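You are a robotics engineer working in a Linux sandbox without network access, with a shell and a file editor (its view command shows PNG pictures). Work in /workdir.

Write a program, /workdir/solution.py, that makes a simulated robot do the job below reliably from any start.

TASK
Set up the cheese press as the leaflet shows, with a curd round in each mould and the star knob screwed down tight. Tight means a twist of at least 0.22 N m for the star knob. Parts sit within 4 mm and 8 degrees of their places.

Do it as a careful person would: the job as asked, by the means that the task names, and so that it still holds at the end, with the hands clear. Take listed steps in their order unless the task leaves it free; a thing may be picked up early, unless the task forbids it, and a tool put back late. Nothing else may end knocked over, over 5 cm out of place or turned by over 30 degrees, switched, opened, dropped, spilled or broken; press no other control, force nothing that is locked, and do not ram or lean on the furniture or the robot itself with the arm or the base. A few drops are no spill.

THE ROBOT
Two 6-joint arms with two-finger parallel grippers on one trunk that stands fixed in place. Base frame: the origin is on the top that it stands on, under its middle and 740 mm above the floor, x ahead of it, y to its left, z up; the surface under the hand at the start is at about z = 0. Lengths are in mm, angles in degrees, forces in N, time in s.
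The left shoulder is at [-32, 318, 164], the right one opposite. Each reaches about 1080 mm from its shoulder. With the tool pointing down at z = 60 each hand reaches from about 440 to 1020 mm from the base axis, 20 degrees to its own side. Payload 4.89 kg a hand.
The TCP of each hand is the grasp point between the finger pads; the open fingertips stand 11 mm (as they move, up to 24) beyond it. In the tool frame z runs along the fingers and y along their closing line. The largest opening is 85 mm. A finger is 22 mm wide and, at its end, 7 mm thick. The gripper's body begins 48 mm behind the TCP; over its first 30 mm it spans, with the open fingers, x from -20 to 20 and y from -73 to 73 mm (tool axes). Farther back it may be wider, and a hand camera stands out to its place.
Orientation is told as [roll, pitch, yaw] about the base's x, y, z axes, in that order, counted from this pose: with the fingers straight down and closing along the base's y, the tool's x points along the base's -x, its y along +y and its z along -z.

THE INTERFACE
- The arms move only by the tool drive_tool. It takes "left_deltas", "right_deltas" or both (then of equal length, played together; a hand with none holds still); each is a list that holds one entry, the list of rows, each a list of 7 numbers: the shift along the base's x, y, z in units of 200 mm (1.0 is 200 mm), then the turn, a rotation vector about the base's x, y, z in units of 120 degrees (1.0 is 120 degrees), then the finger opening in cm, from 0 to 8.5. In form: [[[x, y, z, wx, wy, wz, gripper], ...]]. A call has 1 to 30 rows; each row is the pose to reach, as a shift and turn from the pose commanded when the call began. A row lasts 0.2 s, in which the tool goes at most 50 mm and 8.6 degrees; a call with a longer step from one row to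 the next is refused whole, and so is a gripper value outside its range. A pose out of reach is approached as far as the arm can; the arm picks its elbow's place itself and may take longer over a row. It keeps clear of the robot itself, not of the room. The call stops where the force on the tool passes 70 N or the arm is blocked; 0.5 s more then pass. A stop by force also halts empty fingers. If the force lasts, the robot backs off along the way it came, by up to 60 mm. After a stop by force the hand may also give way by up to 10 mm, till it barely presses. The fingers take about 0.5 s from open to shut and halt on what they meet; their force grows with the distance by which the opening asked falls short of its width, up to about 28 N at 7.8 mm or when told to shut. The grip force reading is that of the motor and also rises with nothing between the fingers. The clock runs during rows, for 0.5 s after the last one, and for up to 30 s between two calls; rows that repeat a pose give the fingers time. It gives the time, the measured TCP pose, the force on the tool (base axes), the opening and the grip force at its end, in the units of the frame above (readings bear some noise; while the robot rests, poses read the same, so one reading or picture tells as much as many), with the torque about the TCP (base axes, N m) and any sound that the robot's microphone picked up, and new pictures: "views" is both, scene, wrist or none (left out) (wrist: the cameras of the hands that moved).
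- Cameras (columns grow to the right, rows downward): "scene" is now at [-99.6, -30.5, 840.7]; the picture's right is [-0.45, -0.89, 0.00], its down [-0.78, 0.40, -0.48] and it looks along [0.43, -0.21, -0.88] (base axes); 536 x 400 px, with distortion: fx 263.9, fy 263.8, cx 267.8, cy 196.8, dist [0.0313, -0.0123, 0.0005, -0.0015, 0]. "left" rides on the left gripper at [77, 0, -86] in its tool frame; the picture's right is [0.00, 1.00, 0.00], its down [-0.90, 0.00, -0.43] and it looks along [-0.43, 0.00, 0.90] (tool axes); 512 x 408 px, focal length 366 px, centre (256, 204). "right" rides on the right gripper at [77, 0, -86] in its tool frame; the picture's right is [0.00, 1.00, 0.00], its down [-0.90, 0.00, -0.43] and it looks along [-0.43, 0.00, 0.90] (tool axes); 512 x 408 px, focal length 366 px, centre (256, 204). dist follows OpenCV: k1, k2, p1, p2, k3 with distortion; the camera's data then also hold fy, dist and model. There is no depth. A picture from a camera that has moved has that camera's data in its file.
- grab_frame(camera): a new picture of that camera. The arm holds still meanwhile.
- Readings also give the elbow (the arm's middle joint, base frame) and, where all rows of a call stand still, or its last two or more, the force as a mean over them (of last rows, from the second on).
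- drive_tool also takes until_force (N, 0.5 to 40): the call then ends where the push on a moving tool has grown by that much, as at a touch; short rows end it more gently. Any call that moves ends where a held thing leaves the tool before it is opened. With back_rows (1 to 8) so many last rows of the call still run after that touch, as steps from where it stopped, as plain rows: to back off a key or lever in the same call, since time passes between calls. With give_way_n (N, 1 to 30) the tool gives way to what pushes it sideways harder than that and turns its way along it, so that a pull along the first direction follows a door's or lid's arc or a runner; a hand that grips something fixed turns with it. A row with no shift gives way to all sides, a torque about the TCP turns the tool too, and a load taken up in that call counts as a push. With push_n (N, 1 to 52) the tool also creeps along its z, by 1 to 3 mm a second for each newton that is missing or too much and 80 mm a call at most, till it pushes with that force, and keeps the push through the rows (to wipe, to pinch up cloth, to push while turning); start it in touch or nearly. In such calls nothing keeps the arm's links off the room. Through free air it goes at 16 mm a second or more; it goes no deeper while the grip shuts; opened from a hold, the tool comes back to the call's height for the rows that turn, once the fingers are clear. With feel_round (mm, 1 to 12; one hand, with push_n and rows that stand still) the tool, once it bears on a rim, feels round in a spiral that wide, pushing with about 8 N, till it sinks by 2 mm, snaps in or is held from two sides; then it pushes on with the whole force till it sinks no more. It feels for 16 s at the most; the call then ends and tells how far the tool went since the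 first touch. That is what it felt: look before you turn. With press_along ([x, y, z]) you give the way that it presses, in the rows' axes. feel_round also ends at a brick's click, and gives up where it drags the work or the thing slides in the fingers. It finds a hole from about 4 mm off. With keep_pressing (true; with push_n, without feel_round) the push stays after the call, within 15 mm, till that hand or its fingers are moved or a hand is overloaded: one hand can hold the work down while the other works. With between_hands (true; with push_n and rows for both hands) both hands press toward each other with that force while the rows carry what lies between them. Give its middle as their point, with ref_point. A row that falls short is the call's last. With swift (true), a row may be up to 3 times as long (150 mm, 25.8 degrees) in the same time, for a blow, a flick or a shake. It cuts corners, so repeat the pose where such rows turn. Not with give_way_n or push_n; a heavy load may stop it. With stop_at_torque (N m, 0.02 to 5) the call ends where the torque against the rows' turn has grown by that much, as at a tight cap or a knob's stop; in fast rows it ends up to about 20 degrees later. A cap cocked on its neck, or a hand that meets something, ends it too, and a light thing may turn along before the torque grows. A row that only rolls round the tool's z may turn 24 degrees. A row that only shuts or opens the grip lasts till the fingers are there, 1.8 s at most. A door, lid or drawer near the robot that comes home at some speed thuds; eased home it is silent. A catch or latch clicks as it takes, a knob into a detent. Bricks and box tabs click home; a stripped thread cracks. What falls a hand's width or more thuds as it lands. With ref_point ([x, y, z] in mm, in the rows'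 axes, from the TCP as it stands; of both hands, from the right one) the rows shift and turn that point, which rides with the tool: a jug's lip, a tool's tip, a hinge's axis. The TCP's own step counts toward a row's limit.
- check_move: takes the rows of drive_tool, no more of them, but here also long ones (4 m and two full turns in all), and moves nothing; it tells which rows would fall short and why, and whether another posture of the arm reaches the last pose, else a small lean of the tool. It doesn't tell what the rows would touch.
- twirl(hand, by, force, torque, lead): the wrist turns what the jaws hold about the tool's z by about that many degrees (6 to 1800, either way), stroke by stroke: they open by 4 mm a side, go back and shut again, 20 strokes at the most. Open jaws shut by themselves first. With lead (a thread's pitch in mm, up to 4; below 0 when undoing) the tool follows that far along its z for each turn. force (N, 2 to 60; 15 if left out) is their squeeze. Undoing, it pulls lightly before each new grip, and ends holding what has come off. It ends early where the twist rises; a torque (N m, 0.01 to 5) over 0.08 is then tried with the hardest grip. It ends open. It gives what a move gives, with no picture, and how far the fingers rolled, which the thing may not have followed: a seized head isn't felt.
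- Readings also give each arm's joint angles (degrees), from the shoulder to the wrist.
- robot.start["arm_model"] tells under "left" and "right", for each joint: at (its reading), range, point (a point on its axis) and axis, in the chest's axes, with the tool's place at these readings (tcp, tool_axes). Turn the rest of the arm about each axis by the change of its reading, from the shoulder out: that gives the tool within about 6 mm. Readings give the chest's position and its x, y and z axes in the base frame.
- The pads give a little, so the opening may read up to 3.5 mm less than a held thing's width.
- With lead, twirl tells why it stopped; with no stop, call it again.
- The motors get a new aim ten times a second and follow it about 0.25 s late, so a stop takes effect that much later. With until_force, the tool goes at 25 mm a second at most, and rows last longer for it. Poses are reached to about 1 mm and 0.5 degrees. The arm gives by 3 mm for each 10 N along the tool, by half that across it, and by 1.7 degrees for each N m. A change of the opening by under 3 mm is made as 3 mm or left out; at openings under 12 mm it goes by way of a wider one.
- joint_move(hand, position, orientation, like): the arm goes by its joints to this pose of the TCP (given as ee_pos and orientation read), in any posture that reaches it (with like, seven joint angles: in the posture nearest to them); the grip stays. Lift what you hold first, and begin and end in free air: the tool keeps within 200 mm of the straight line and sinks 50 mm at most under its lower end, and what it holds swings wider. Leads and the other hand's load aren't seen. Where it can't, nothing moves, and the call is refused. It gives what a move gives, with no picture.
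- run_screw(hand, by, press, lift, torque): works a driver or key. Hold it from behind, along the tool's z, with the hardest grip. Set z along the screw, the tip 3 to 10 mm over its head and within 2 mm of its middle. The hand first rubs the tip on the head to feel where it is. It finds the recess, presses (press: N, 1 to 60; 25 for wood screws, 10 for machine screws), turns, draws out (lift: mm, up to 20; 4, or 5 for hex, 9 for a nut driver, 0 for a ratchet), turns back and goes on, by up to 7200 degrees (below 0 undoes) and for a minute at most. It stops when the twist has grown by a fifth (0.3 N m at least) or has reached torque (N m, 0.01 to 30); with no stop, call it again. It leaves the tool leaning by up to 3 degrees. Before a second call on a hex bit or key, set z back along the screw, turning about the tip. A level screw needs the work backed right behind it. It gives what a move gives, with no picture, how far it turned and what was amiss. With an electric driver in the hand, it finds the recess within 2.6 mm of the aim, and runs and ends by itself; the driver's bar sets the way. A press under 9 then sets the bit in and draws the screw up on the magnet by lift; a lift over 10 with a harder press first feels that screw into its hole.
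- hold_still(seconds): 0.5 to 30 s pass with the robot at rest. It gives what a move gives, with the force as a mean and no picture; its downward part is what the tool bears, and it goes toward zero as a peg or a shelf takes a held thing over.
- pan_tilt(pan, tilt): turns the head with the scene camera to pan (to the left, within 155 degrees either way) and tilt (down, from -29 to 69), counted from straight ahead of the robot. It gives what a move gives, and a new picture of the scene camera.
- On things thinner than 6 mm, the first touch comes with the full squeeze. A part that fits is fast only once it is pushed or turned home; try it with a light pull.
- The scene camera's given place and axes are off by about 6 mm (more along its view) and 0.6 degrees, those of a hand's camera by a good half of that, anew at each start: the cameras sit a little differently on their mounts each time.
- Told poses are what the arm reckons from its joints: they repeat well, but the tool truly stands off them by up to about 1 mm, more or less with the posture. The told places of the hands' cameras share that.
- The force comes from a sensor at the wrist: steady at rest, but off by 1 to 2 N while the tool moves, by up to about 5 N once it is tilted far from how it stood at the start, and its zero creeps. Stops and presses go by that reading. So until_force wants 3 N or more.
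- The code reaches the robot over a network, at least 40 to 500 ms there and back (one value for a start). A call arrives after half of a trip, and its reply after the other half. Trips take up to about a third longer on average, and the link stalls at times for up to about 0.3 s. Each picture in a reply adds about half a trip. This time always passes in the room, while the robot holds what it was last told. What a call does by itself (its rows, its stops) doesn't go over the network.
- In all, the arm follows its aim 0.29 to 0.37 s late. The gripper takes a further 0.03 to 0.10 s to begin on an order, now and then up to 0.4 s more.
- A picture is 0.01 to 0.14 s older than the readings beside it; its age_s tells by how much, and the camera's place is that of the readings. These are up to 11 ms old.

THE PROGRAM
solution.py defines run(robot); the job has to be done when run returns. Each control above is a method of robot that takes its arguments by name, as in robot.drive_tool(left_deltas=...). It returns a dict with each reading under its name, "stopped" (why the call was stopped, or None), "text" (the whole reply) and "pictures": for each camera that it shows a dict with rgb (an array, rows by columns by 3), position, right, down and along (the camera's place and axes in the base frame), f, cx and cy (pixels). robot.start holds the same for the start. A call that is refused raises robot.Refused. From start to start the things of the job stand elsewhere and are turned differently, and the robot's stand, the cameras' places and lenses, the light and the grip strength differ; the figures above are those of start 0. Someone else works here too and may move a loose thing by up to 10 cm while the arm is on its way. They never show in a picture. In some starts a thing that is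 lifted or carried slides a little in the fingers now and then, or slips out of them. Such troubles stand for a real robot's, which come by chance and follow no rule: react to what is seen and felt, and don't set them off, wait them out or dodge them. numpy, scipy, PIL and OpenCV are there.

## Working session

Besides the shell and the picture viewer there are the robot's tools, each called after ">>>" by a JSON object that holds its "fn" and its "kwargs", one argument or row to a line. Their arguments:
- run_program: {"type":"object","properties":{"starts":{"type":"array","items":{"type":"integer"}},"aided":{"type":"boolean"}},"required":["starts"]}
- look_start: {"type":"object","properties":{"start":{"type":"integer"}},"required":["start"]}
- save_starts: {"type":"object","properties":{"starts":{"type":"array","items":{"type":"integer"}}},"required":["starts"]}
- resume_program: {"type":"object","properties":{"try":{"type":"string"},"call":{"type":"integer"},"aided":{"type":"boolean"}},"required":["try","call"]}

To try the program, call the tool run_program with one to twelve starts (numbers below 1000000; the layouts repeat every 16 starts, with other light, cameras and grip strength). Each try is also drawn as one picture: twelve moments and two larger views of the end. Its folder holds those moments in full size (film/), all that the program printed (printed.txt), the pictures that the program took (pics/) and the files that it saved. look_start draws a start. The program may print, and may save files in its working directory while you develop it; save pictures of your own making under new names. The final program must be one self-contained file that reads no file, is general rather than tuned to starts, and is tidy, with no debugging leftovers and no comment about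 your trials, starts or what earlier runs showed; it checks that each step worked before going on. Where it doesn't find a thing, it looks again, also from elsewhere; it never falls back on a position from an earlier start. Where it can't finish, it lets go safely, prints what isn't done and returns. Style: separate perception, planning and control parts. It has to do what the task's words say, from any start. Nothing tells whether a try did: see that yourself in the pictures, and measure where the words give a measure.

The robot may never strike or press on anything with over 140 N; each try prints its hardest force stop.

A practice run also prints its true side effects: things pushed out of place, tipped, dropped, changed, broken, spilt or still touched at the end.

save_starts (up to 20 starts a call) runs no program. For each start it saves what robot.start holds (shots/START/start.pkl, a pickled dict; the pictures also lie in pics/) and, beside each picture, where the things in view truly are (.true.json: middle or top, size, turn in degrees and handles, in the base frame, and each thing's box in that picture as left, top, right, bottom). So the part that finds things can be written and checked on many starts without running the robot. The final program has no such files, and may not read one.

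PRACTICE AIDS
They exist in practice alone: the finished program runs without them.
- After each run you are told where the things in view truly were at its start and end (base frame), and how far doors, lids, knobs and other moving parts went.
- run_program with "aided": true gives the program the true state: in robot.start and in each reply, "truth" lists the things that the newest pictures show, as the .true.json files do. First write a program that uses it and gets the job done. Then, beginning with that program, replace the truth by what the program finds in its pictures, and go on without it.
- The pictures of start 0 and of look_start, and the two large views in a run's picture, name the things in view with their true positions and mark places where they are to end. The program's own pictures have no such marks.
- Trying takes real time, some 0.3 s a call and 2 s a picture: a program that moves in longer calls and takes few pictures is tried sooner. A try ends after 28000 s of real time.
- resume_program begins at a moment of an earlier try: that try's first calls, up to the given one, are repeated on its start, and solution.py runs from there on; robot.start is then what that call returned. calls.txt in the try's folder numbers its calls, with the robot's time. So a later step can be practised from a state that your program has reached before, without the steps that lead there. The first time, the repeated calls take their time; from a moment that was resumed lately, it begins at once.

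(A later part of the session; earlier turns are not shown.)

```bash
cd /workdir/dev/src; cat 12_fit.py 14_search.py 16_stock.py
```

```text
# =============================================================================
# PERCEPTION: fitting the things' edges to pictures
# =============================================================================

def fixed_edges(slabs, spacing):
    """Points and tangents along the rims of slabs, without the stretches that lie in another slab."""
    points, tangents = [], []
    for slab in slabs:
        rims = [(*outline(slab, spacing), slab[6], -0.3), (*outline(slab, spacing), slab[5], 0.3)]
        if slab[7]:
            ring, outward = outline(disc(slab[7], 0, 0, *slab[:2]), spacing / 2)
            rims.append((ring, -outward, slab[6], -0.3))
        for ring, outward, z, inward in rims:
            bare = ~inside(at_height(ring + 0.4 * outward, z + inward), slabs)
            bare &= ~inside(at_height(ring - 0.4 * outward, z - inward), slabs)
            points.append(at_height(ring, z)[bare])
            tangents.append(at_height(outward[:, ::-1] * (-1, 1), 0.0)[bare])
    return np.vstack(points), np.vstack(tangents)


def inside(points, slabs):
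    """Which points lie in the material of slabs; a bore goes through all slabs at its height."""
    bored = np.linalg.norm(points[:, None, :2] - slabs[:, :2], axis=-1) < slabs[:, 7]
    bored &= (points[:, 2:] > slabs[:, 5]) & (points[:, 2:] < slabs[:, 6])
    return (slab_distance(points, slabs) < 0) & ~bored.any(axis=1)


def silhouettes(slabs, eye, spacing):
    """Points up both sides of the round slabs, as seen from an eye."""
    points = [np.zeros((0, 3))]
    for x, y, _, _, radius, bottom, top, _ in slabs[slabs[:, 4] > 0]:
        distance, bearing = np.hypot(eye[0] - x, eye[1] - y), np.arctan2(eye[1] - y, eye[0] - x)
        if distance > 1.3 * radius:
            for angle in bearing + np.array([-1, 1]) * np.arccos(radius / distance):
                points.append(lattice([x + radius * np.cos(angle)], [y + radius * np.sin(angle)],
                                      np.arange(bottom + 1.5, top - 1.4, spacing)))
    points = np.vstack(points)
    return points, np.tile(UP, (len(points), 1))


EDGES = {kind: fixed_edges(slabs, EDGE_SPACING[kind]) for kind, slabs in SHAPES.items() if kind != "leaflet"}


def visible_edges(view, thing, others=()):
    """The points and tangents, in the thing's own frame, of its edges that a view should show."""
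    eye, slabs = view.pose[:3, 3], SHAPES[thing.kind]
    sides = silhouettes(slabs, moved(inverse(thing.pose), eye), EDGE_SPACING[thing.kind])
    points, tangents = (np.vstack(pair) for pair in zip(EDGES[thing.kind], sides))
    placed = moved(thing.pose, points)
    seen = view.shows(placed) & ~hidden(eye, placed, thing.pose, slabs, -0.15)
    for other in others:
        if other is not thing:
            flat = thing.pose[2, 3] > other.pose[2, 3] + 1.5
            seen[seen] = ~hidden(eye, placed[seen] + 0.5 * UP, other.pose, SHAPES[other.kind], 0.0 if flat else 1.0)
    return points[seen], tangents[seen]


def image_normals(view, points, tangents):
    """The pixels of edge points, and the directions across the edges in the picture."""
    pixels = view.pixels(points)
    along = view.pixels(points + 0.1 * tangents) - pixels
    return pixels, unit(along[..., ::-1] * (1, -1) + 1e-9)


def edge_offsets(view, pixels, normals, reach):
    """How far along each normal the picture's nearest clear edge lies, and how much it can be trusted."""
    steps = np.arange(-reach - 1.5, reach + 1.6, 0.5)
    lines = pixels[:, None] + steps[:, None] * normals[:, None]
    sideways = normals[:, None, ::-1] * (1, -1)
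    profiles = np.mean([sample(view.rgb, lines + aside * sideways) for aside in (-1.2, 0, 1.2)], axis=0)
    level = profiles.mean(axis=(1, 2))[:, None] + 25
    slopes = np.linalg.norm(profiles[:, 2:] - profiles[:, :-2], axis=-1) / level
    before, here, after = slopes[:, :-2], slopes[:, 1:-1], slopes[:, 2:]
    places = steps[2:-2] + 0.25 * (before - after) / np.minimum(before - 2 * here + after, -1e-6)
    trust = np.where((here >= before) & (here > after), here ** 2 / (here ** 2 + 0.05 ** 2), 0.0)
    best = np.argmax(trust * np.sqrt(here) * np.exp(-2 * (places.clip(-99, 99) / reach) ** 2), axis=1)
    rows = np.arange(len(pixels))
    return places[rows, best].clip(-reach - 1, reach + 1), trust[rows, best]


def nudge(change):
    return shift(*change[:3]) @ turn(*change[3:])


def edge_equations(view, thing, edges, reach):
    """Weighted offsets of a thing's edges in a view, and how they answer to nudges of the thing and of the camera."""
    points, tangents = edges
    pixels, normals = image_normals(view, moved(thing.pose, points), tangents @ thing.pose[:3, :3].T)
    offsets, trust = edge_offsets(view, pixels, normals, reach)
    to_camera = inverse(view.pose) @ thing.pose
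    local = moved(to_camera, points)
    pull = view.lens.focal / local[:, 2:] * np.column_stack([normals, -dot(normals, local[:, :2]) / local[:, 2]])
    own = pull @ to_camera[:3, :3]
    by_thing = np.hstack([own, np.radians(np.cross(points, own))])
    by_camera = -np.hstack([pull, np.radians(np.cross(local, pull))])
    weights = trust / (1 + (offsets / (0.25 * reach + 0.1)) ** 2) * INDEPENDENT_EDGES / (len(points) + 40) / 0.5 ** 2
    root = np.sqrt(weights)[:, None]
    return offsets * root[:, 0], by_thing * root, by_camera * root, trust * (np.abs(offsets) < 1.3)


INDEPENDENT_EDGES = 40.0


def fit(things, spreads, views, others=(), reaches=(5, 3, 3, 2, 2, 2), mount_spread=None):
    """Moves things until their edges lie on those in the views, and with a mount spread the camera on its hand too.

    Spreads tell how far each of a pose's three shifts and three turns may be off.
    Gives, per thing, the share of its edges that was found.
    """
    stiffness = 1 / np.concatenate([*spreads, np.full(6, 1e-4) if mount_spread is None else mount_spread]) ** 2
    change, starts, mount = np.zeros(len(stiffness)), [thing.pose for thing in things], views[0].mount
    for count, reach in enumerate(reaches):
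        if count % 3 == 0:
            edges = [[visible_edges(view, thing, others) for view in views] for thing in things]
        matrix, vector, found = np.diag(stiffness), -stiffness * change, [[np.zeros(0)] for _ in things]
        for index, thing in enumerate(things):
            columns = np.r_[6 * index:6 * index + 6, len(change) - 6:len(change)]
            for view, seen in zip(views, edges[index]):
                if len(seen[0]) >= 8:
                    offsets, *slopes, hits = edge_equations(view, thing, seen, reach)
                    slopes = np.hstack(slopes)
                    matrix[np.ix_(columns, columns)] += slopes.T @ slopes
                    vector[columns] += slopes.T @ offsets
                    found[index].append(hits)
        change += np.linalg.solve(matrix, vector)
        for thing, start, own in zip(things, starts, change.reshape(-1, 6)):
            thing.pose = start @ nudge(own)
        if mount_spread is not None:
            for view in views:
                view.mount = mount @ nudge(change[-6:])
    return [np.concatenate(hits).sum() / (len(np.concatenate(hits)) + 8) for hits in found]
# =============================================================================
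# PERCEPTION: searching pictures for the things
# =============================================================================

WOOD, PALE = ((0.41, -0.2, -0.1), (0.17, 0.2, 0.8)), ((0.2, 0.11, 0.25), (0.11, 0.11, 0.8))
COLOURS = {  # the usual log colour, counted from the table's, and how far it may be off
    "leaflet": PALE, "base": PALE, "board": PALE, "mould": ((0.18, 0.09, 0.1), (0.11, 0.11, 0.9)),
    "pan": ((0.18, 0.14, 0.0), (0.11, 0.12, 1.5)), "spring": ((0.15, 0.12, -0.2), (0.12, 0.12, 1.5)),
    "slate": ((0.16, 0.18, -0.7), (0.11, 0.13, 0.55)), "knob": ((0.18, 0.15, -0.9), (0.11, 0.13, 0.55)),
    "curd": ((0.22, 0.02, 0.45), (0.11, 0.1, 0.55)), "washer": ((0.4, -0.7, 0.0), (0.25, 0.45, 1.5)),
    "bar": WOOD, "follower": WOOD}
SEARCH_STEPS = {"leaflet": (12.0, 3.0), "base": (6.0, 3.0), "pan": (5.0, 4.0), "board": (5.0, 4.0),
                "slate": (5.0, 4.0), "bar": (4.0, 4.0), "knob": (2.5, 15.0), "spring": (2.5, 15.0),
                "washer": (2.5, 360.0)}
SYMMETRY = {"leaflet": 360.0, "knob": 60.0, **dict.fromkeys(("base", "pan", "board", "slate", "bar"), 180.0)}
SUPPORTS = ("slate", "board")


def thinned(points, count):
    return points[np.linspace(0, len(points) - 1, min(count, len(points))).astype(int)]


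def sketch(kind):
    """Edge points and tangents that show from most places above a thing, and points within its body."""
    if kind == "leaflet":
        corners = np.array([LEAFLET_FOOT, LEAFLET_RIDGE, LEAFLET_RIDGE * (-1, 1, 1), LEAFLET_FOOT * (-1, 1, 1)])
        sides = np.roll(corners, -1, axis=0) - corners
        points = np.vstack([corners + share * sides for share in np.linspace(0.04, 0.96, 14)])
        middle = corners.mean(axis=0)
        body = np.vstack([middle + share * (points[::3] - middle) for share in (0.4, 0.92)])
        return points, np.tile(unit(sides), (14, 1)), body
    if kind == "spring":
        points, tangents = map(np.vstack, zip(*(fixed_edges(np.array([disc(radius, z, 29)]), 6.0)
                                                for radius, z in ((9.9, 2), (7.2, 20), (9.9, 11)))))
        return points, tangents, thinned(SKINS[kind] * (0.7, 0.7, 1), 29)
    points, tangents = EDGES[kind]
    shown = (points[:, 2] > 2) & ~hidden(1e4 * UP, points + 0.2 * UP, np.eye(4), SHAPES[kind], -0.3)
    body = SKINS[kind] * (0.85, 0.85, 1)
    return thinned(points[shown], 60), thinned(tangents[shown], 60), thinned(body[body[:, 2] < 60], 29)


SKETCHES = {kind: sketch(kind) for kind in SHAPES}


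def resting_poses(kind):
    """The ways in which a thing may rest with its middle over the origin."""
    step = SEARCH_STEPS.get(kind, (3.0, 360.0))[1]
    poses = [turn(z=yaw) for yaw in np.arange(0.0, SYMMETRY.get(kind, 1.0), step)]
    if kind == "spring":
        radius, length = SHAPES[kind][0, [4, 6]]
        poses += [standing(0, 0, radius, yaw) @ turn(y=90) @ shift(z=-length / 2) for yaw in np.arange(0, 180, step)]
    return np.array(poses)


def clear_sight(view, known):
    """An image that is one where neither the robot nor a known thing is in the way of the table."""
    (ground, clear), eye = view.ground, view.pose[:3, 3]
    clear = clear.copy()
    for thing in known:
        if thing.kind not in SUPPORTS:
            near = clear & behind_capsules(eye, ground, [np.array([part]) for part in thing.capsule()])
            clear[near] = ~hidden(eye, ground[near], thing.pose, SHAPES[thing.kind], 3.0)
    return cv2.resize(clear.astype(np.float32), tuple(view.lens.size))


def evidence(view, kind, spacing, known):
    """An image of the edges' doubled directions, the likeness to a kind's colour, and the clear sight."""
    scale = float(view.lens.focal / view.pose[2, 3])

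    def blurred(image, millimetres):
        return cv2.GaussianBlur(image, (0, 0), millimetres * scale)

    rgb = blurred(view.rgb, 0.45 * spacing)
    across, down = (cv2.Sobel(rgb, -1, *order, scale=0.45 * spacing * scale / 8) for order in ((1, 0), (0, 1)))
    wide, high, slant = dot(across, across), dot(down, down), dot(across, down)
    strength = wide + high + (0.04 * (rgb[..., 1] + 25)) ** 2
    off = (view.colours - np.float32(COLOURS[kind][0])) / np.float32(COLOURS[kind][1])
    likeness, clear = 1 / (1 + dot(off, off) ** 3), clear_sight(view, known)
    if kind == "spring":  # a small patch where slopes of brightness cancel each other, as they do across wires
        slopes = np.dstack(np.gradient(blurred(view.colours[..., 2], 0.3))) * scale * clear[..., None]
        mean = blurred(slopes, 3.5)
        wiry = blurred(np.sqrt(dot(slopes, slopes)), 3.5) - np.sqrt(dot(mean, mean))
        wiry = cv2.morphologyEx(wiry ** 2 / (wiry ** 2 + 0.04 ** 2), cv2.MORPH_OPEN,
                                cv2.getStructuringElement(cv2.MORPH_ELLIPSE, (2 * round(7 * scale) + 1,) * 2))
        likeness = (2 * wiry - 3 * blurred(wiry, 25.0)).clip(0) * (0.5 + 0.5 * blurred(likeness, 3.0))
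    return cv2.merge([clear * (wide - high) / strength, clear * 2 * slant / strength, clear * likeness, clear])


def ratings(view, kind, spacing, spots, rests, known):
    """Per spot and resting pose, how well the picture fits the thing and how much of it is in sight."""
    points, tangents, body = SKETCHES[kind]
    scores, sights = np.zeros((2, len(spots), len(rests)), np.float32)
    framed = np.flatnonzero((np.abs(view.pixels(spots) - view.lens.centre) < view.lens.centre + 20).all(axis=1))
    if not len(framed):
        return scores, sights
    image = evidence(view, kind, spacing, known)

    def averaged(rows, offsets):
        return sample(image, view.pixels(spots[rows] + offsets[:, None])).mean(axis=0).T[2:]

    colour, sight = averaged(framed, thinned(body, 9) * (*np.full(2, 0.8 * body[:, 1].max() / body[:, 0].max()), 1))
    sights[framed], hopeful = sight[:, None], framed[(sight > 0.4) & (colour > 0.45 * sight)]
    for index, rest in enumerate(rests):
        colour, sight = averaged(hopeful, moved(rest, body))
        rows, colour = hopeful[colour > 0.5 * sight], (colour / (sight + 0.03))[colour > 0.5 * sight]
        pixels, normals = image_normals(view, spots[rows] + moved(rest, points)[:, None], tangents[:, None] @ rest[:3, :3].T)
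        values, (across, down) = sample(image, pixels), np.moveaxis(normals, -1, 0)
        agreement = values[..., 0] * (across ** 2 - down ** 2) + 2 * values[..., 1] * across * down
        sights[rows, index] = values[..., 3].mean(axis=0)
        scores[rows, index] = colour * agreement.mean(axis=0) / (sights[rows, index] + 0.1)
    return scores, sights


def resting_spots(cells, kind, known):
    """The cells, raised onto what they lie over, where the known things leave room for a thing's middle."""
    spots, free = at_height(cells, 0.0), np.ones(len(cells), bool)
    for thing in known:
        local, slabs = moved(inverse(thing.pose), at_height(cells, 0.0)), SHAPES[thing.kind]
        if thing.kind in SUPPORTS and kind not in SUPPORTS:
            spots[slab_distance(local + UP, slabs[:1]) < 0, 2] = slabs[0, 6]
            slabs = slabs[1:]
        if len(slabs):
            free &= slab_distance(at_height(local[:, :2], slabs[0, 5] + 1), slabs) > 0.6 * SKINS[kind][:, 1].max()
    return spots[free]


def search(kind, views, region, known, count=1):
    """The likeliest places of a kind of thing, best first, as pairs of a score and a thing.

    The region gives, for a spacing, the cells to try.
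    """
    spacing = SEARCH_STEPS.get(kind, (3.0,))[0]
    spots, rests = resting_spots(region(spacing), kind, known), resting_poses(kind)
    rated = [ratings(view, kind, spacing, spots, rests, known) for view in views]
    scores, sights = np.moveaxis(np.array(rated), 1, 0)
    promise, found = (scores * np.sqrt(sights)).max(axis=0), []
    while promise.size and promise.max() > 0.05 and len(found) < count + 6:
        spot, rest = np.unravel_index(promise.argmax(), promise.shape)
        distances = np.linalg.norm(spots - spots[spot], axis=1)
        alike = np.linalg.norm(turn_between(rests, rests[rest]), axis=1)
        alike = np.abs(wrapped(alike, SYMMETRY.get(kind, 180.0))) < 3 + SEARCH_STEPS.get(kind, (0, 0))[1]
        weights = sights[:, spot, rest] ** 2
        agreed = weights @ scores[:, distances < 8 + spacing][..., alike].max(axis=(1, 2)) / (weights.sum() + 0.1)
        found.append((agreed, Thing(kind, shift(*spots[spot]) @ rests[rest])))
        promise[distances < min(40, 1.5 * SKINS[kind][:, 1].max())] = 0
    return sorted(found, key=lambda pair: -pair[0])
# =============================================================================
# PERCEPTION: taking stock of the table and keeping track of things
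# =============================================================================

INVENTORY = {  # how many there are and the least score to believe in one; large things come first
    "leaflet": (1, 0.3), "base": (1, 0.35), "pan": (1, 0.3), "board": (1, 0.3), "slate": (1, 0.28), "bar": (1, 0.35),
    "mould": (2, 0.35), "follower": (2, 0.25), "curd": (2, 0.25), "knob": (1, 0.19), "washer": (1, 0.25),
    "spring": (1, 0.12)}
MOUNT_SPREAD = np.array([4.0, 4.0, 4.0, 0.5, 0.5, 0.5])
COARSE_TO_FINE = (12, 9, 7, 5, 4, 3, 2, 2, 2)
GOOD_SHARE = 0.5


class TableMap:
    """A grid over the table that tells where the views show it bare and where they show something on it."""
    PITCH = 10.0

    def __init__(self, room, views):
        steps = np.arange(-1300.0, 1301.0, self.PITCH)
        self.cells = at_height(np.dstack(np.meshgrid(steps, steps)), 0.0)
        self.on_table = room.within_edges(self.cells).min(axis=-1) > 10
        self.views, self.shown = views, [self.where(view.shows) for view in views]
        self.bare = np.any([ndimage.binary_erosion(shown & self.where(view.bare), np.ones((3, 3)))
                            for view, shown in zip(views, self.shown)], axis=0)
        self.busy = np.any(self.shown, axis=0) & ~self.bare

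    def where(self, test, among=None):
        result = (self.on_table if among is None else among).copy()
        result[result] = test(self.cells[result])
        return result

    def busy_region(self, spacing):
        busy = self.cells[self.busy][:, :2]
        cells = lattice(*(np.arange(low, high, spacing) for low, high in zip(busy.min(axis=0), busy.max(axis=0))))
        return cells[np.isfinite(cKDTree(busy).query(cells, distance_upper_bound=0.8 * self.PITCH)[0])]

    def open_cells(self):
        """A coarse choice of the cells that lie well within bare stretches."""
        return self.cells[::3, ::3][ndimage.binary_erosion(self.bare, iterations=4)[::3, ::3]][:, :2]

    def clutter(self, things):
        """Points round whatever stands there that is none of the things. Wide patches are taken to be tall."""
        strange = np.zeros_like(self.busy)
        for view, shown in zip(self.views, self.shown):
            left = shown & self.busy
            for thing in things:
                left &= ~self.where(lambda cells: hidden(view.pose[:3, 3], cells, thing.pose, SHAPES[thing.kind], 12.0), left)
            strange |= left
        labels, count = ndimage.label(ndimage.binary_opening(strange, np.ones((4, 4))))
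        points = [np.zeros((0, 3))]
        for label in range(1, count + 1):
            patch = self.cells[labels == label]
            from_feet = np.min([np.linalg.norm((patch - FOOT[hand])[:, :2], axis=1) for hand in HANDS], axis=0)
            heights = np.minimum(min(np.ptp(patch, axis=0).max(), LEAFLET_RIDGE[2]), 85 + (from_feet - 270).clip(0))
            points += [at_height(patch[:, :2], share * heights) for share in np.linspace(0.1, 1, 7)]
        return np.vstack(points)


def is_lying(thing):
    return tilt_of(thing.pose) > 45


def resting_spread(thing, others):
    """How far a thing at rest may be from its pose. On the edge of a support it may lean."""
    for other in others:
        if other.kind in SUPPORTS and thing.kind not in SUPPORTS + ("base",):
            outline_gaps = slab_distance(at_height(moved(inverse(other.pose), thing.points())[:, :2], 1.0), SHAPES[other.kind][:1])
            if outline_gaps.min() < 1 and outline_gaps.max() > 0:
                return np.array([4.0, 4.0, 2.0, 6.0, 6.0, 4.0 * (thing.kind in SYMMETRY) + 0.01])
    return np.array([4.0, 4.0, 0.4, 0.05, 0.05, 4.0 * (thing.kind in SYMMETRY) + 0.01])


def calibrate(views, things):
    """Fits the things and one camera's place on its hand together. Gives that place."""
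    sharp = [thing for thing in things if thing.kind not in ("leaflet", "spring") and not is_lying(thing)]
    if sharp and views:
        fit(sharp, [resting_spread(thing, things) for thing in sharp], views, things, COARSE_TO_FINE, MOUNT_SPREAD)
    return views[0].mount if views else np.eye(4)


def take_stock(room, views, overviews=()):
    """Adds to the room the things that it lacks and that the views show."""
    table = TableMap(room, views)
    for kind, (count, least) in INVENTORY.items():
        lacking = count - len(room.all(kind))
        if lacking > 0:
            found = search(kind, [*views, *(overviews if kind == "leaflet" else ())], table.busy_region, room.things, lacking)
            room.things += [thing for score, thing in found[:lacking] if score > least]
    return table


def square_round(point, half):
    return lambda spacing: lattice(*[np.arange(-half, half + 0.1, spacing)] * 2) + point[:2]


def locate(thing, views, things, reach=130.0):
    """Searches near a thing's last place and fits it to the views. Tells whether it was found."""
    others = [other for other in things if other is not thing]
    for score, guess in search(thing.kind, views, square_round(thing.middle, reach), others)[:2]:
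        if score > INVENTORY[thing.kind][1]:
            if is_lying(guess) or fit([guess], [resting_spread(guess, others)], views, others, COARSE_TO_FINE)[0] > GOOD_SHARE:
                thing.pose = nearest_twin(guess, thing.pose)
                return True
    return False


def nearest_twin(thing, pose):
    """Of the poses in which a thing looks the same, the one that is turned least from a given pose."""
    if is_lying(thing):
        return thing.pose
    yaw = yaw_of(inverse(thing.pose) @ pose)
    return thing.pose @ turn(z=yaw - (wrapped(yaw, SYMMETRY[thing.kind]) if thing.kind in SYMMETRY else 0))
```

```bash
cd /workdir/dev/src; cat 20_kin.py 25_room.py 27_survey.py
```

```text
# =============================================================================
# PLANNING: arm kinematics and clearances
# =============================================================================

FOOT = {"left": np.array([60.0, 420.0, 164.0]), "right": np.array([60.0, -420.0, 164.0])}
SIDE = {"left": -1.0, "right": 1.0}
UPPER_ARM, FOREARM, WRIST_ASIDE, WRIST_AHEAD, WRIST_TO_TCP = 425.0, 392.0, 134.0, 100.0, 242.1
JOINT_LOW = np.array([-167.0, -92.0, 8.0, -63.0, 15.0, -172.0])
JOINT_HIGH = np.array([167.0, 109.0, 162.5, 270.0, 165.0, 172.0])


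def arm_skeleton(hand, joints):
    """Joint centres, link directions and the tool pose for rows of six joint angles."""
    q = np.radians(np.atleast_2d(joints))
    side = SIDE[hand]
    cos, sin = np.cos(q[:, :1] * side), np.sin(q[:, :1] * side)
    ahead = np.hstack([cos, sin, 0 * cos])
    aside = side * np.hstack([-sin, cos, 0 * cos])
    lean, bend = q[:, 1:2], q[:, 1:2] + q[:, 2:3]
    pitch = bend - q[:, 3:4]
    elbow = FOOT[hand] + UPPER_ARM * (ahead * np.sin(lean) + UP * np.cos(lean))
    wrist = elbow + FOREARM * (ahead * np.sin(bend) + UP * np.cos(bend))
    out = ahead * np.cos(pitch) - UP * np.sin(pitch)
    back = ahead * np.sin(pitch) + UP * np.cos(pitch)
    z = aside * np.cos(q[:, 4:5]) - back * np.sin(q[:, 4:5])
    roll = side * q[:, 5:6]
    x = -out * np.cos(roll) - np.cross(z, out) * np.sin(roll)
    knuckle = wrist + WRIST_ASIDE * aside + WRIST_AHEAD * out
    tool = np.tile(np.eye(4), (len(q), 1, 1))
    tool[:, :3, :] = np.stack([x, np.cross(z, x), z, knuckle + WRIST_TO_TCP * z], axis=-1)
    return SimpleNamespace(aside=aside, elbow=elbow, wrist=wrist, out=out, knuckle=knuckle, tool=tool)


def tool_poses(hand, joints):
    return arm_skeleton(hand, joints).tool


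def joint_angles(hand, tools):
    """Elbow-up joint angles for tool poses; rows of NaN where a pose is out of reach."""
    tools = np.reshape(tools, (-1, 4, 4))
    side = SIDE[hand]
    x, z = tools[:, :3, 0], tools[:, :3, 2]
    knuckle = tools[:, :3, 3] - WRIST_TO_TCP * z - FOOT[hand]
    with np.errstate(invalid="ignore", divide="ignore"):
        heading = np.arctan2(knuckle[:, 1], knuckle[:, 0])
        heading -= side * np.arcsin(WRIST_ASIDE / np.hypot(knuckle[:, 0], knuckle[:, 1]))
        ahead = np.stack([np.cos(heading), np.sin(heading), 0 * heading], axis=1)
        aside = side * np.cross(UP, ahead)
        swing = np.arccos(np.clip(dot(z, aside), -1, 1))
        pitch = np.arctan2(-dot(z, ahead), -z[:, 2])
        out = ahead * np.cos(pitch)[:, None] - UP * np.sin(pitch)[:, None]
        wrist = knuckle - WRIST_AHEAD * out
        reach, height = dot(wrist, ahead), wrist[:, 2]
        elbow = np.arccos((reach ** 2 + height ** 2 - UPPER_ARM ** 2 - FOREARM ** 2) / (2 * UPPER_ARM * FOREARM))
        lean = np.arctan2(reach, height) - np.arctan2(FOREARM * np.sin(elbow), UPPER_ARM + FOREARM * np.cos(elbow))
        roll = np.arctan2(-dot(x, np.cross(z, out)), -dot(x, out))
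        q = np.degrees(np.stack([side * heading, lean, elbow, lean + elbow - pitch, swing, side * roll], axis=1))
        q[:, 0] = wrapped(q[:, 0])
        q[~((q >= JOINT_LOW) & (q <= JOINT_HIGH)).all(axis=1)] = np.nan
    return q


def arm_capsules(hand, joints, opening=WIDE_OPEN, load=None):
    """Both ends and the radii of capsules round an arm: seven for its links, then those of its hand and load."""
    s = arm_skeleton(hand, joints)
    foot = np.broadcast_to(FOOT[hand], s.elbow.shape)
    links = [(foot - 140 * UP, foot + 20 * UP, 66),
             (foot + 38 * s.aside, foot + 158 * s.aside, 61),
             (foot + 138 * s.aside, s.elbow + 138 * s.aside, 52),
             (s.elbow + 27 * s.aside, s.elbow + 150 * s.aside, 58),
             (s.elbow + 7 * s.aside, s.wrist + 7 * s.aside, 40),
             (s.wrist - 13 * s.aside, s.wrist + 127 * s.aside, 41),
             (s.knuckle - 110 * s.out, s.knuckle + 10 * s.out, 41)]
    half = opening / 2
    carried = [((0, 0, -262), (0, 0, -110), 42), ((0, -50, -70), (0, 50, -70), 24),
               ((0, -half - 12, -32), (0, half + 12, -32), 21), ((0, -half, 8), (0, half, 8), 16),
               ((35, 0, -116), (81, 0, -99), 21), ((-42, 0, -110), (-42, 0, -92), 22)]
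    for one, other, radius in carried + ([load.capsule()] if load else []):
        links.append((moved(s.tool, np.array(one, float)), moved(s.tool, np.array(other, float)), radius))
    ones, others, radii = zip(*links)
    return np.stack(ones, axis=1), np.stack(others, axis=1), np.array(radii, float)


def segment_gaps(a0, a1, b0, b1):
    """Shortest distances between two sets of line segments."""
    u, v, w = a1 - a0, b1 - b0, a0 - b0
    uu, uv, vv, uw, vw = dot(u, u) + 1e-9, dot(u, v), dot(v, v) + 1e-9, dot(u, w), dot(v, w)
    s = np.clip((uv * vw - vv * uw) / (uu * vv - uv ** 2 + 1e-6), 0, 1)
    t = np.clip((uv * s + vw) / vv, 0, 1)
    s = np.clip((uv * t - uw) / uu, 0, 1)
    return np.linalg.norm(w + s[..., None] * u - t[..., None] * v, axis=-1)


def capsule_gaps(first, second):
    """Per row, the least gap between any capsule of the first set and any of the second."""
    (a0, a1, ra), (b0, b1, rb) = first, second
    gaps = segment_gaps(a0[..., :, None, :], a1[..., :, None, :], b0[..., None, :, :], b1[..., None, :, :])
    return (gaps - ra[:, None] - rb[None, :]).min(axis=(-2, -1))


def some(capsules, which):
    return capsules[0][..., which, :], capsules[1][..., which, :], capsules[2][which]


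def spheres(capsules):
    """Centres and radii of spheres that fill capsules."""
    ones, others, radii = capsules
    counts = np.ceil(np.linalg.norm(ones[0] - others[0], axis=-1) / (0.8 * radii)).astype(int) + 1
    which = np.repeat(np.arange(len(radii)), counts)
    shares = np.concatenate([np.linspace(0, 1, count) for count in counts])[:, None]
    return ones[:, which] + shares * (others - ones)[:, which], radii[which]


def body_gaps(hand, arm):
    """Per row, the least gap of an arm's capsules to each other and to the other arm's foot."""
    other_foot = some(arm_capsules(OTHER[hand], np.zeros(6)), slice(0, 1))
    return np.min([capsule_gaps(some(arm, slice(6, None)), some(arm, slice(0, 3))),
                   capsule_gaps(some(arm, slice(8, None)), some(arm, slice(4, 5))),
                   capsule_gaps(some(arm, slice(3, None)), other_foot)], axis=0)


def arm_gaps(hand, joints, other_arm):
    """Per row of joints, the gap between that arm, less its foot, and the other arm in any of its postures."""
    ones, others, radii = some(arm_capsules(hand, joints), slice(1, None))
    return capsule_gaps((ones[:, None], others[:, None], radii), some(other_arm, slice(1, None))).min(axis=1)


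HIGH_TRAVEL, LOW_TRAVEL = 290.0, 70.0


class Room:
    """What is known of the surroundings: the table's edges, the things on it and other clutter."""

    def __init__(self, edges):
        self.edges = edges
        self.things = []
        self.clutter = np.zeros((0, 3))
        self.bare_cells = np.zeros((0, 2))
        self.travel_height = HIGH_TRAVEL

    def all(self, kind):
        return [thing for thing in self.things if thing.kind == kind]

    def obstacles(self, without=()):
        points = [thing.points() for thing in self.things if thing not in without]
        return cKDTree(np.vstack(points + [self.clutter, MAST_SKIN]))

    def within_edges(self, points):
        return self.edges[:, 2] - points[..., :2] @ self.edges[:, :2].T

    def wall_gaps(self, points):
        """A wall is assumed at each edge of the table; behind the robot it is assumed farther out."""
        return (self.within_edges(points) + 300 * (self.edges[:, 0] < -0.3)).min(axis=-1)

    def floor(self, points):
        """The least height for free travel; beyond the table there may be furniture."""
        return np.where(self.within_edges(points).min(axis=-1) > -60, self.travel_height, HIGH_TRAVEL)


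class Space:
    """Where one arm may go. Its methods give margins in mm; below zero a posture is ruled out."""

    def __init__(self, room, hand, without=(), other_joints=None):
        self.room, self.hand = room, hand
        self.obstacles = room.obstacles(without)
        self.other_arm = None if other_joints is None else arm_capsules(OTHER[hand], other_joints)

    def margins(self, arm, bulky):
        """Margins of an arm's capsules, of which only the bulky ones are compared with things on the table."""
        centres, radii = spheres(some(arm, slice(1, None)))
        margins = [body_gaps(self.hand, arm) - 22, capsule_gaps(some(arm, slice(2, None)), MAST_CAPSULES) - 8,
                   (self.room.wall_gaps(centres) - radii).min(axis=1) - 35]
        if self.other_arm is not None:
            margins.append(capsule_gaps(some(arm, slice(1, None)), self.other_arm) - 22)
        centres, radii = spheres(some(arm, bulky))
        gaps = self.obstacles.query(centres, distance_upper_bound=120.0)[0] - radii
        margins += [gaps.min(axis=1) - 10, (centres[..., 2] - radii).min(axis=1) - 15]
        return np.min(margins, axis=0).clip(None, 30)

    def travel_margins(self, joints, opening=WIDE_OPEN, load=None):
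        """Margins for moving freely, well above the loose things."""
        joints = np.atleast_2d(joints)
        reachable = np.isfinite(joints).all(axis=1)
        arm = arm_capsules(self.hand, np.nan_to_num(joints), opening, load)
        ones, others, radii = some(arm, slice(4, None))
        heights = np.min([(ends[..., 2] - radii - self.room.floor(ends)).min(axis=1) for ends in (ones, others)], axis=0)
        return np.where(reachable, np.minimum(self.margins(arm, slice(1, None)), heights), -1e3)

    def hand_gap(self, tools, slabs):
        """The least gap, over some poses, between the hand's true shape and what it could come down on."""
        corners = np.vstack([at_height(outline(slab, 50.0)[0], z) for slab in slabs for z in slab[5:7]])
        gap = 30.0
        for tool in tools:
            lowest = moved(tool, corners)[:, 2].min()
            near = self.obstacles.data[self.obstacles.query_ball_point(moved(tool, -85 * UP), 135.0)]
            near = moved(inverse(tool), near[near[:, 2] > lowest - 0.8])
            gap = slab_distance(near, slabs).min(initial=gap) if lowest > 0.5 else -1.0
            if gap < 0:
                break
        return gap

    def load_gap(self, tools, load):
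        """The least gap, over some poses, between what the hand holds and anything else."""
        points = moved(tools[:, None], load.points())
        return min(30.0, self.obstacles.query(points, distance_upper_bound=30.0)[0].min())

    def route(self, start, goal, opening=WIDE_OPEN, load=None):
        """Postures to pass through in straight joint moves, from one posture to another."""
        ends = np.array([start, goal])
        slack = np.minimum(self.travel_margins(ends, opening, load), 0) - 1

        def free(one, other):
            joints = np.linspace(one, other, int(joint_distance(one, other) / 15) + 2)
            near_end = joint_distance(joints[:, None], ends) < 150
            return (self.travel_margins(joints, opening, load) >= (near_end * slack).min(axis=1)).all()

        if free(start, goal):
            return ends
        random = np.random.default_rng()
        raised = [joint_angles(self.hand, shift(z=z) @ tool_poses(self.hand, ends)) for z in (50, 100, 170, 250)]
        folds = folded(np.linspace(start[0], goal[0], 5), np.linspace(start[5], goal[5], 3))
        for count, spread in ((120, 1.0), (300, 1.5), (500, 2.5)):
            nodes = start + random.uniform(-0.1, 1.1, (count, 1)) * (goal - start)
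            nodes = np.vstack([nodes + spread * random.normal(size=(count, 4)) @ DETOURS, folds, *raised])
            nodes = nodes[((nodes >= JOINT_LOW) & (nodes <= JOINT_HIGH)).all(axis=1)]
            nodes = np.vstack([ends, nodes[self.travel_margins(nodes, opening, load) > 10]])
            chain = shortest_chain(nodes, free)
            if chain is not None:
                return nodes[chain]
        raise Trouble(f"there is no free way for the {self.hand} arm")


DETOURS = np.array([[25.0, 0, 0, 0, 0, 0], [0, 16, 0, 16, 0, 0], [0, 0, 18, 18, 0, 0], [0, 0, 0, 0, 0, 40]])


def folded(headings, rolls):
    """Postures with the hand drawn in and high, pointing down."""
    return np.array([[heading, lean, bend, lean + bend, 90.0, roll] for heading in headings for roll in rolls
                     for lean, bend in ((-12.0, 100.0), (-22.0, 62.0), (-24.0, 90.0), (-35.0, 115.0))])


def joint_distance(one, other):
    """Roughly how far, in mm, some part of the arm goes between two postures."""
    return np.linalg.norm((one - other) * (13.0, 13.0, 10.0, 6.0, 5.0, 3.0), axis=-1)


def shortest_chain(nodes, free, patience=250):
    """Indices of a short chain of free steps from the first node to the second; steps are checked on demand."""
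    lengths = joint_distance(nodes[:, None], nodes) + 60
    checked = set()
    for _ in range(patience):
        before = dijkstra(lengths, indices=0, return_predecessors=True)[1]
        chain = [1]
        while chain[0] > 0:
            chain.insert(0, before[chain[0]])
        if chain[0] < 0:
            return None
        steps = [step for step in zip(chain, chain[1:]) if step not in checked]
        for one, other in steps:
            if not free(nodes[one], nodes[other]):
                lengths[one, other] = lengths[other, one] = 0
                break
            checked.add((one, other))
        else:
            return chain
    return None
class Survey:
    """Chooses high viewpoints, one after another, until the table has been seen all over."""

    def __init__(self, room, optics):
        self.room, self.optics = room, optics
        steps = np.arange(-1200.0, 1201.0, 30.0)
        cells = at_height(lattice(steps, steps), 0.0)
        from_feet = np.min([np.linalg.norm((cells - FOOT[hand])[:, :2], axis=1) for hand in HANDS], axis=0)
        on_table = room.within_edges(cells).min(axis=1) > 20
        self.cells = cells[on_table & (from_feet > 95) & (from_feet < 950) & (np.hypot(*cells.T[:2]) > 55)]
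        self.need = np.ones(len(self.cells))
        self.joints, self.shown = np.zeros((0, 6)), np.zeros((0, len(self.cells)))

    def shown_by(self, camera):
        return camera.shows(self.cells + 10 * UP, 25) & camera.shows(self.cells + 40 * UP, 15)

    def note(self, view, worth=1.0):
        """Lowers the need to see what a view has shown, and most where it shows the bare table."""
        shown = self.shown_by(view)
        bare = view.bare(self.cells[:, None] + at_height(lattice(*[np.arange(-28.0, 29.0, 7.0)] * 2), 0.0)).all(axis=1)
        self.need[shown & bare] *= 0.05
        self.need[shown] *= 1 - 0.75 * worth

    def prepare(self, hand, other_joints):
        """Lists the postures that look down from high up, and which cells each one shows."""
        spots = self.cells[(self.cells[:, :2] % 90 == 0).all(axis=1)]
        tools = np.array([shift(x, y, 335.0) @ pointing_down(yaw + 30 * (index % 2), 25.0)
                          for index, (x, y, _) in enumerate(spots) for yaw in range(0, 360, 60)])
        joints = joint_angles(hand, tools)
        free = Space(self.room, hand, other_joints=other_joints).travel_margins(joints) > 10
        ones, others, radii = some(arm_capsules(hand, joints[free]), slice(0, 3))
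        other_ones, other_others, _ = some(arm_capsules(OTHER[hand], other_joints), slice(0, 3))
        cameras = [Camera(tool @ self.optics[hand].camera_in_tool, self.optics[hand].lens, tool,
                          capsules=[(one, other, radii), (other_ones[0], other_others[0], radii)])
                   for tool, one, other in zip(tools[free], ones, others)]
        self.joints = joints[free]
        self.shown = np.reshape([self.shown_by(camera) for camera in cameras], (-1, len(self.cells)))

    def next_posture(self, now, least_gain):
        """The posture most worth a picture, if one is left."""
        gains = self.shown @ self.need
        if not (gains > least_gain).any():
            return None
        best = np.argmax(np.where(gains > least_gain, gains / (joint_distance(self.joints, now) + 1200), 0))
        self.shown[joint_distance(self.joints, self.joints[best]) < 100] = False
        return self.joints[best]


def calibration_postures(space, things, optics):
    """Postures that look at one large thing from all round, from near and far."""
    best = np.zeros((0, 6))
    for thing in sorted(things, key=lambda thing: list(INVENTORY).index(thing.kind))[:6]:
        if thing.kind == "leaflet":
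            continue
        top, postures = moved(thing.pose, SKINS[thing.kind][:, 2].max() * UP), []
        for sector in range(6):
            tools = np.array([shift(*top) @ pointing_down(60 * sector + yaw) @ shift(-aside, 0, -height)
                              for height in ((70.0, 110.0), (150.0, 110.0))[sector % 2]
                              for aside in (35.0, 0.0, 70.0) for yaw in (0, 20, -20)])
            joints = joint_angles(space.hand, tools)
            postures += list(joints[space.travel_margins(joints) > 5][:1])
        if len(postures) > len(best):
            best = np.array(postures)
        if len(best) >= 5:
            break
    return best[np.argsort(best[:, 5])]


def viewing_posture(space, hover, load, guides, optics):
    """A posture near a pose from which the tops of some things show past the load."""
    tops = np.vstack([thinned(moved(guide.pose, points[points[:, 2] > points[:, 2].max() - 13]), 20)
                      for guide in guides for points in [EDGES[guide.kind][0]]])
    offsets = lattice([0.0, -35.0, -70.0], [0.0, -30.0, 30.0, -60.0, 60.0])
    ahead = unit(hover[:3, 0] * (1, 1, 0))
    tools = np.array([shift(*(x * ahead + y * np.cross(UP, ahead))) @ hover for x, y in offsets])
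    joints, merits = joint_angles(space.hand, tools), -np.linalg.norm(offsets, axis=1) / 400
    for index, tool in enumerate(tools):
        camera = Camera(tool @ optics.camera_in_tool, optics.lens, tool, GRIPS[load.kind].width)
        merits[index] += np.mean(camera.shows(tops, 30) & ~hidden(camera.pose[:3, 3], tops, tool @ load.pose, SHAPES[load.kind], 8.0))
    margins = space.travel_margins(joints, GRIPS[load.kind].width, load)
    return joints[np.argmax(merits - 10 * (margins < min(0, margins[0])))]
```

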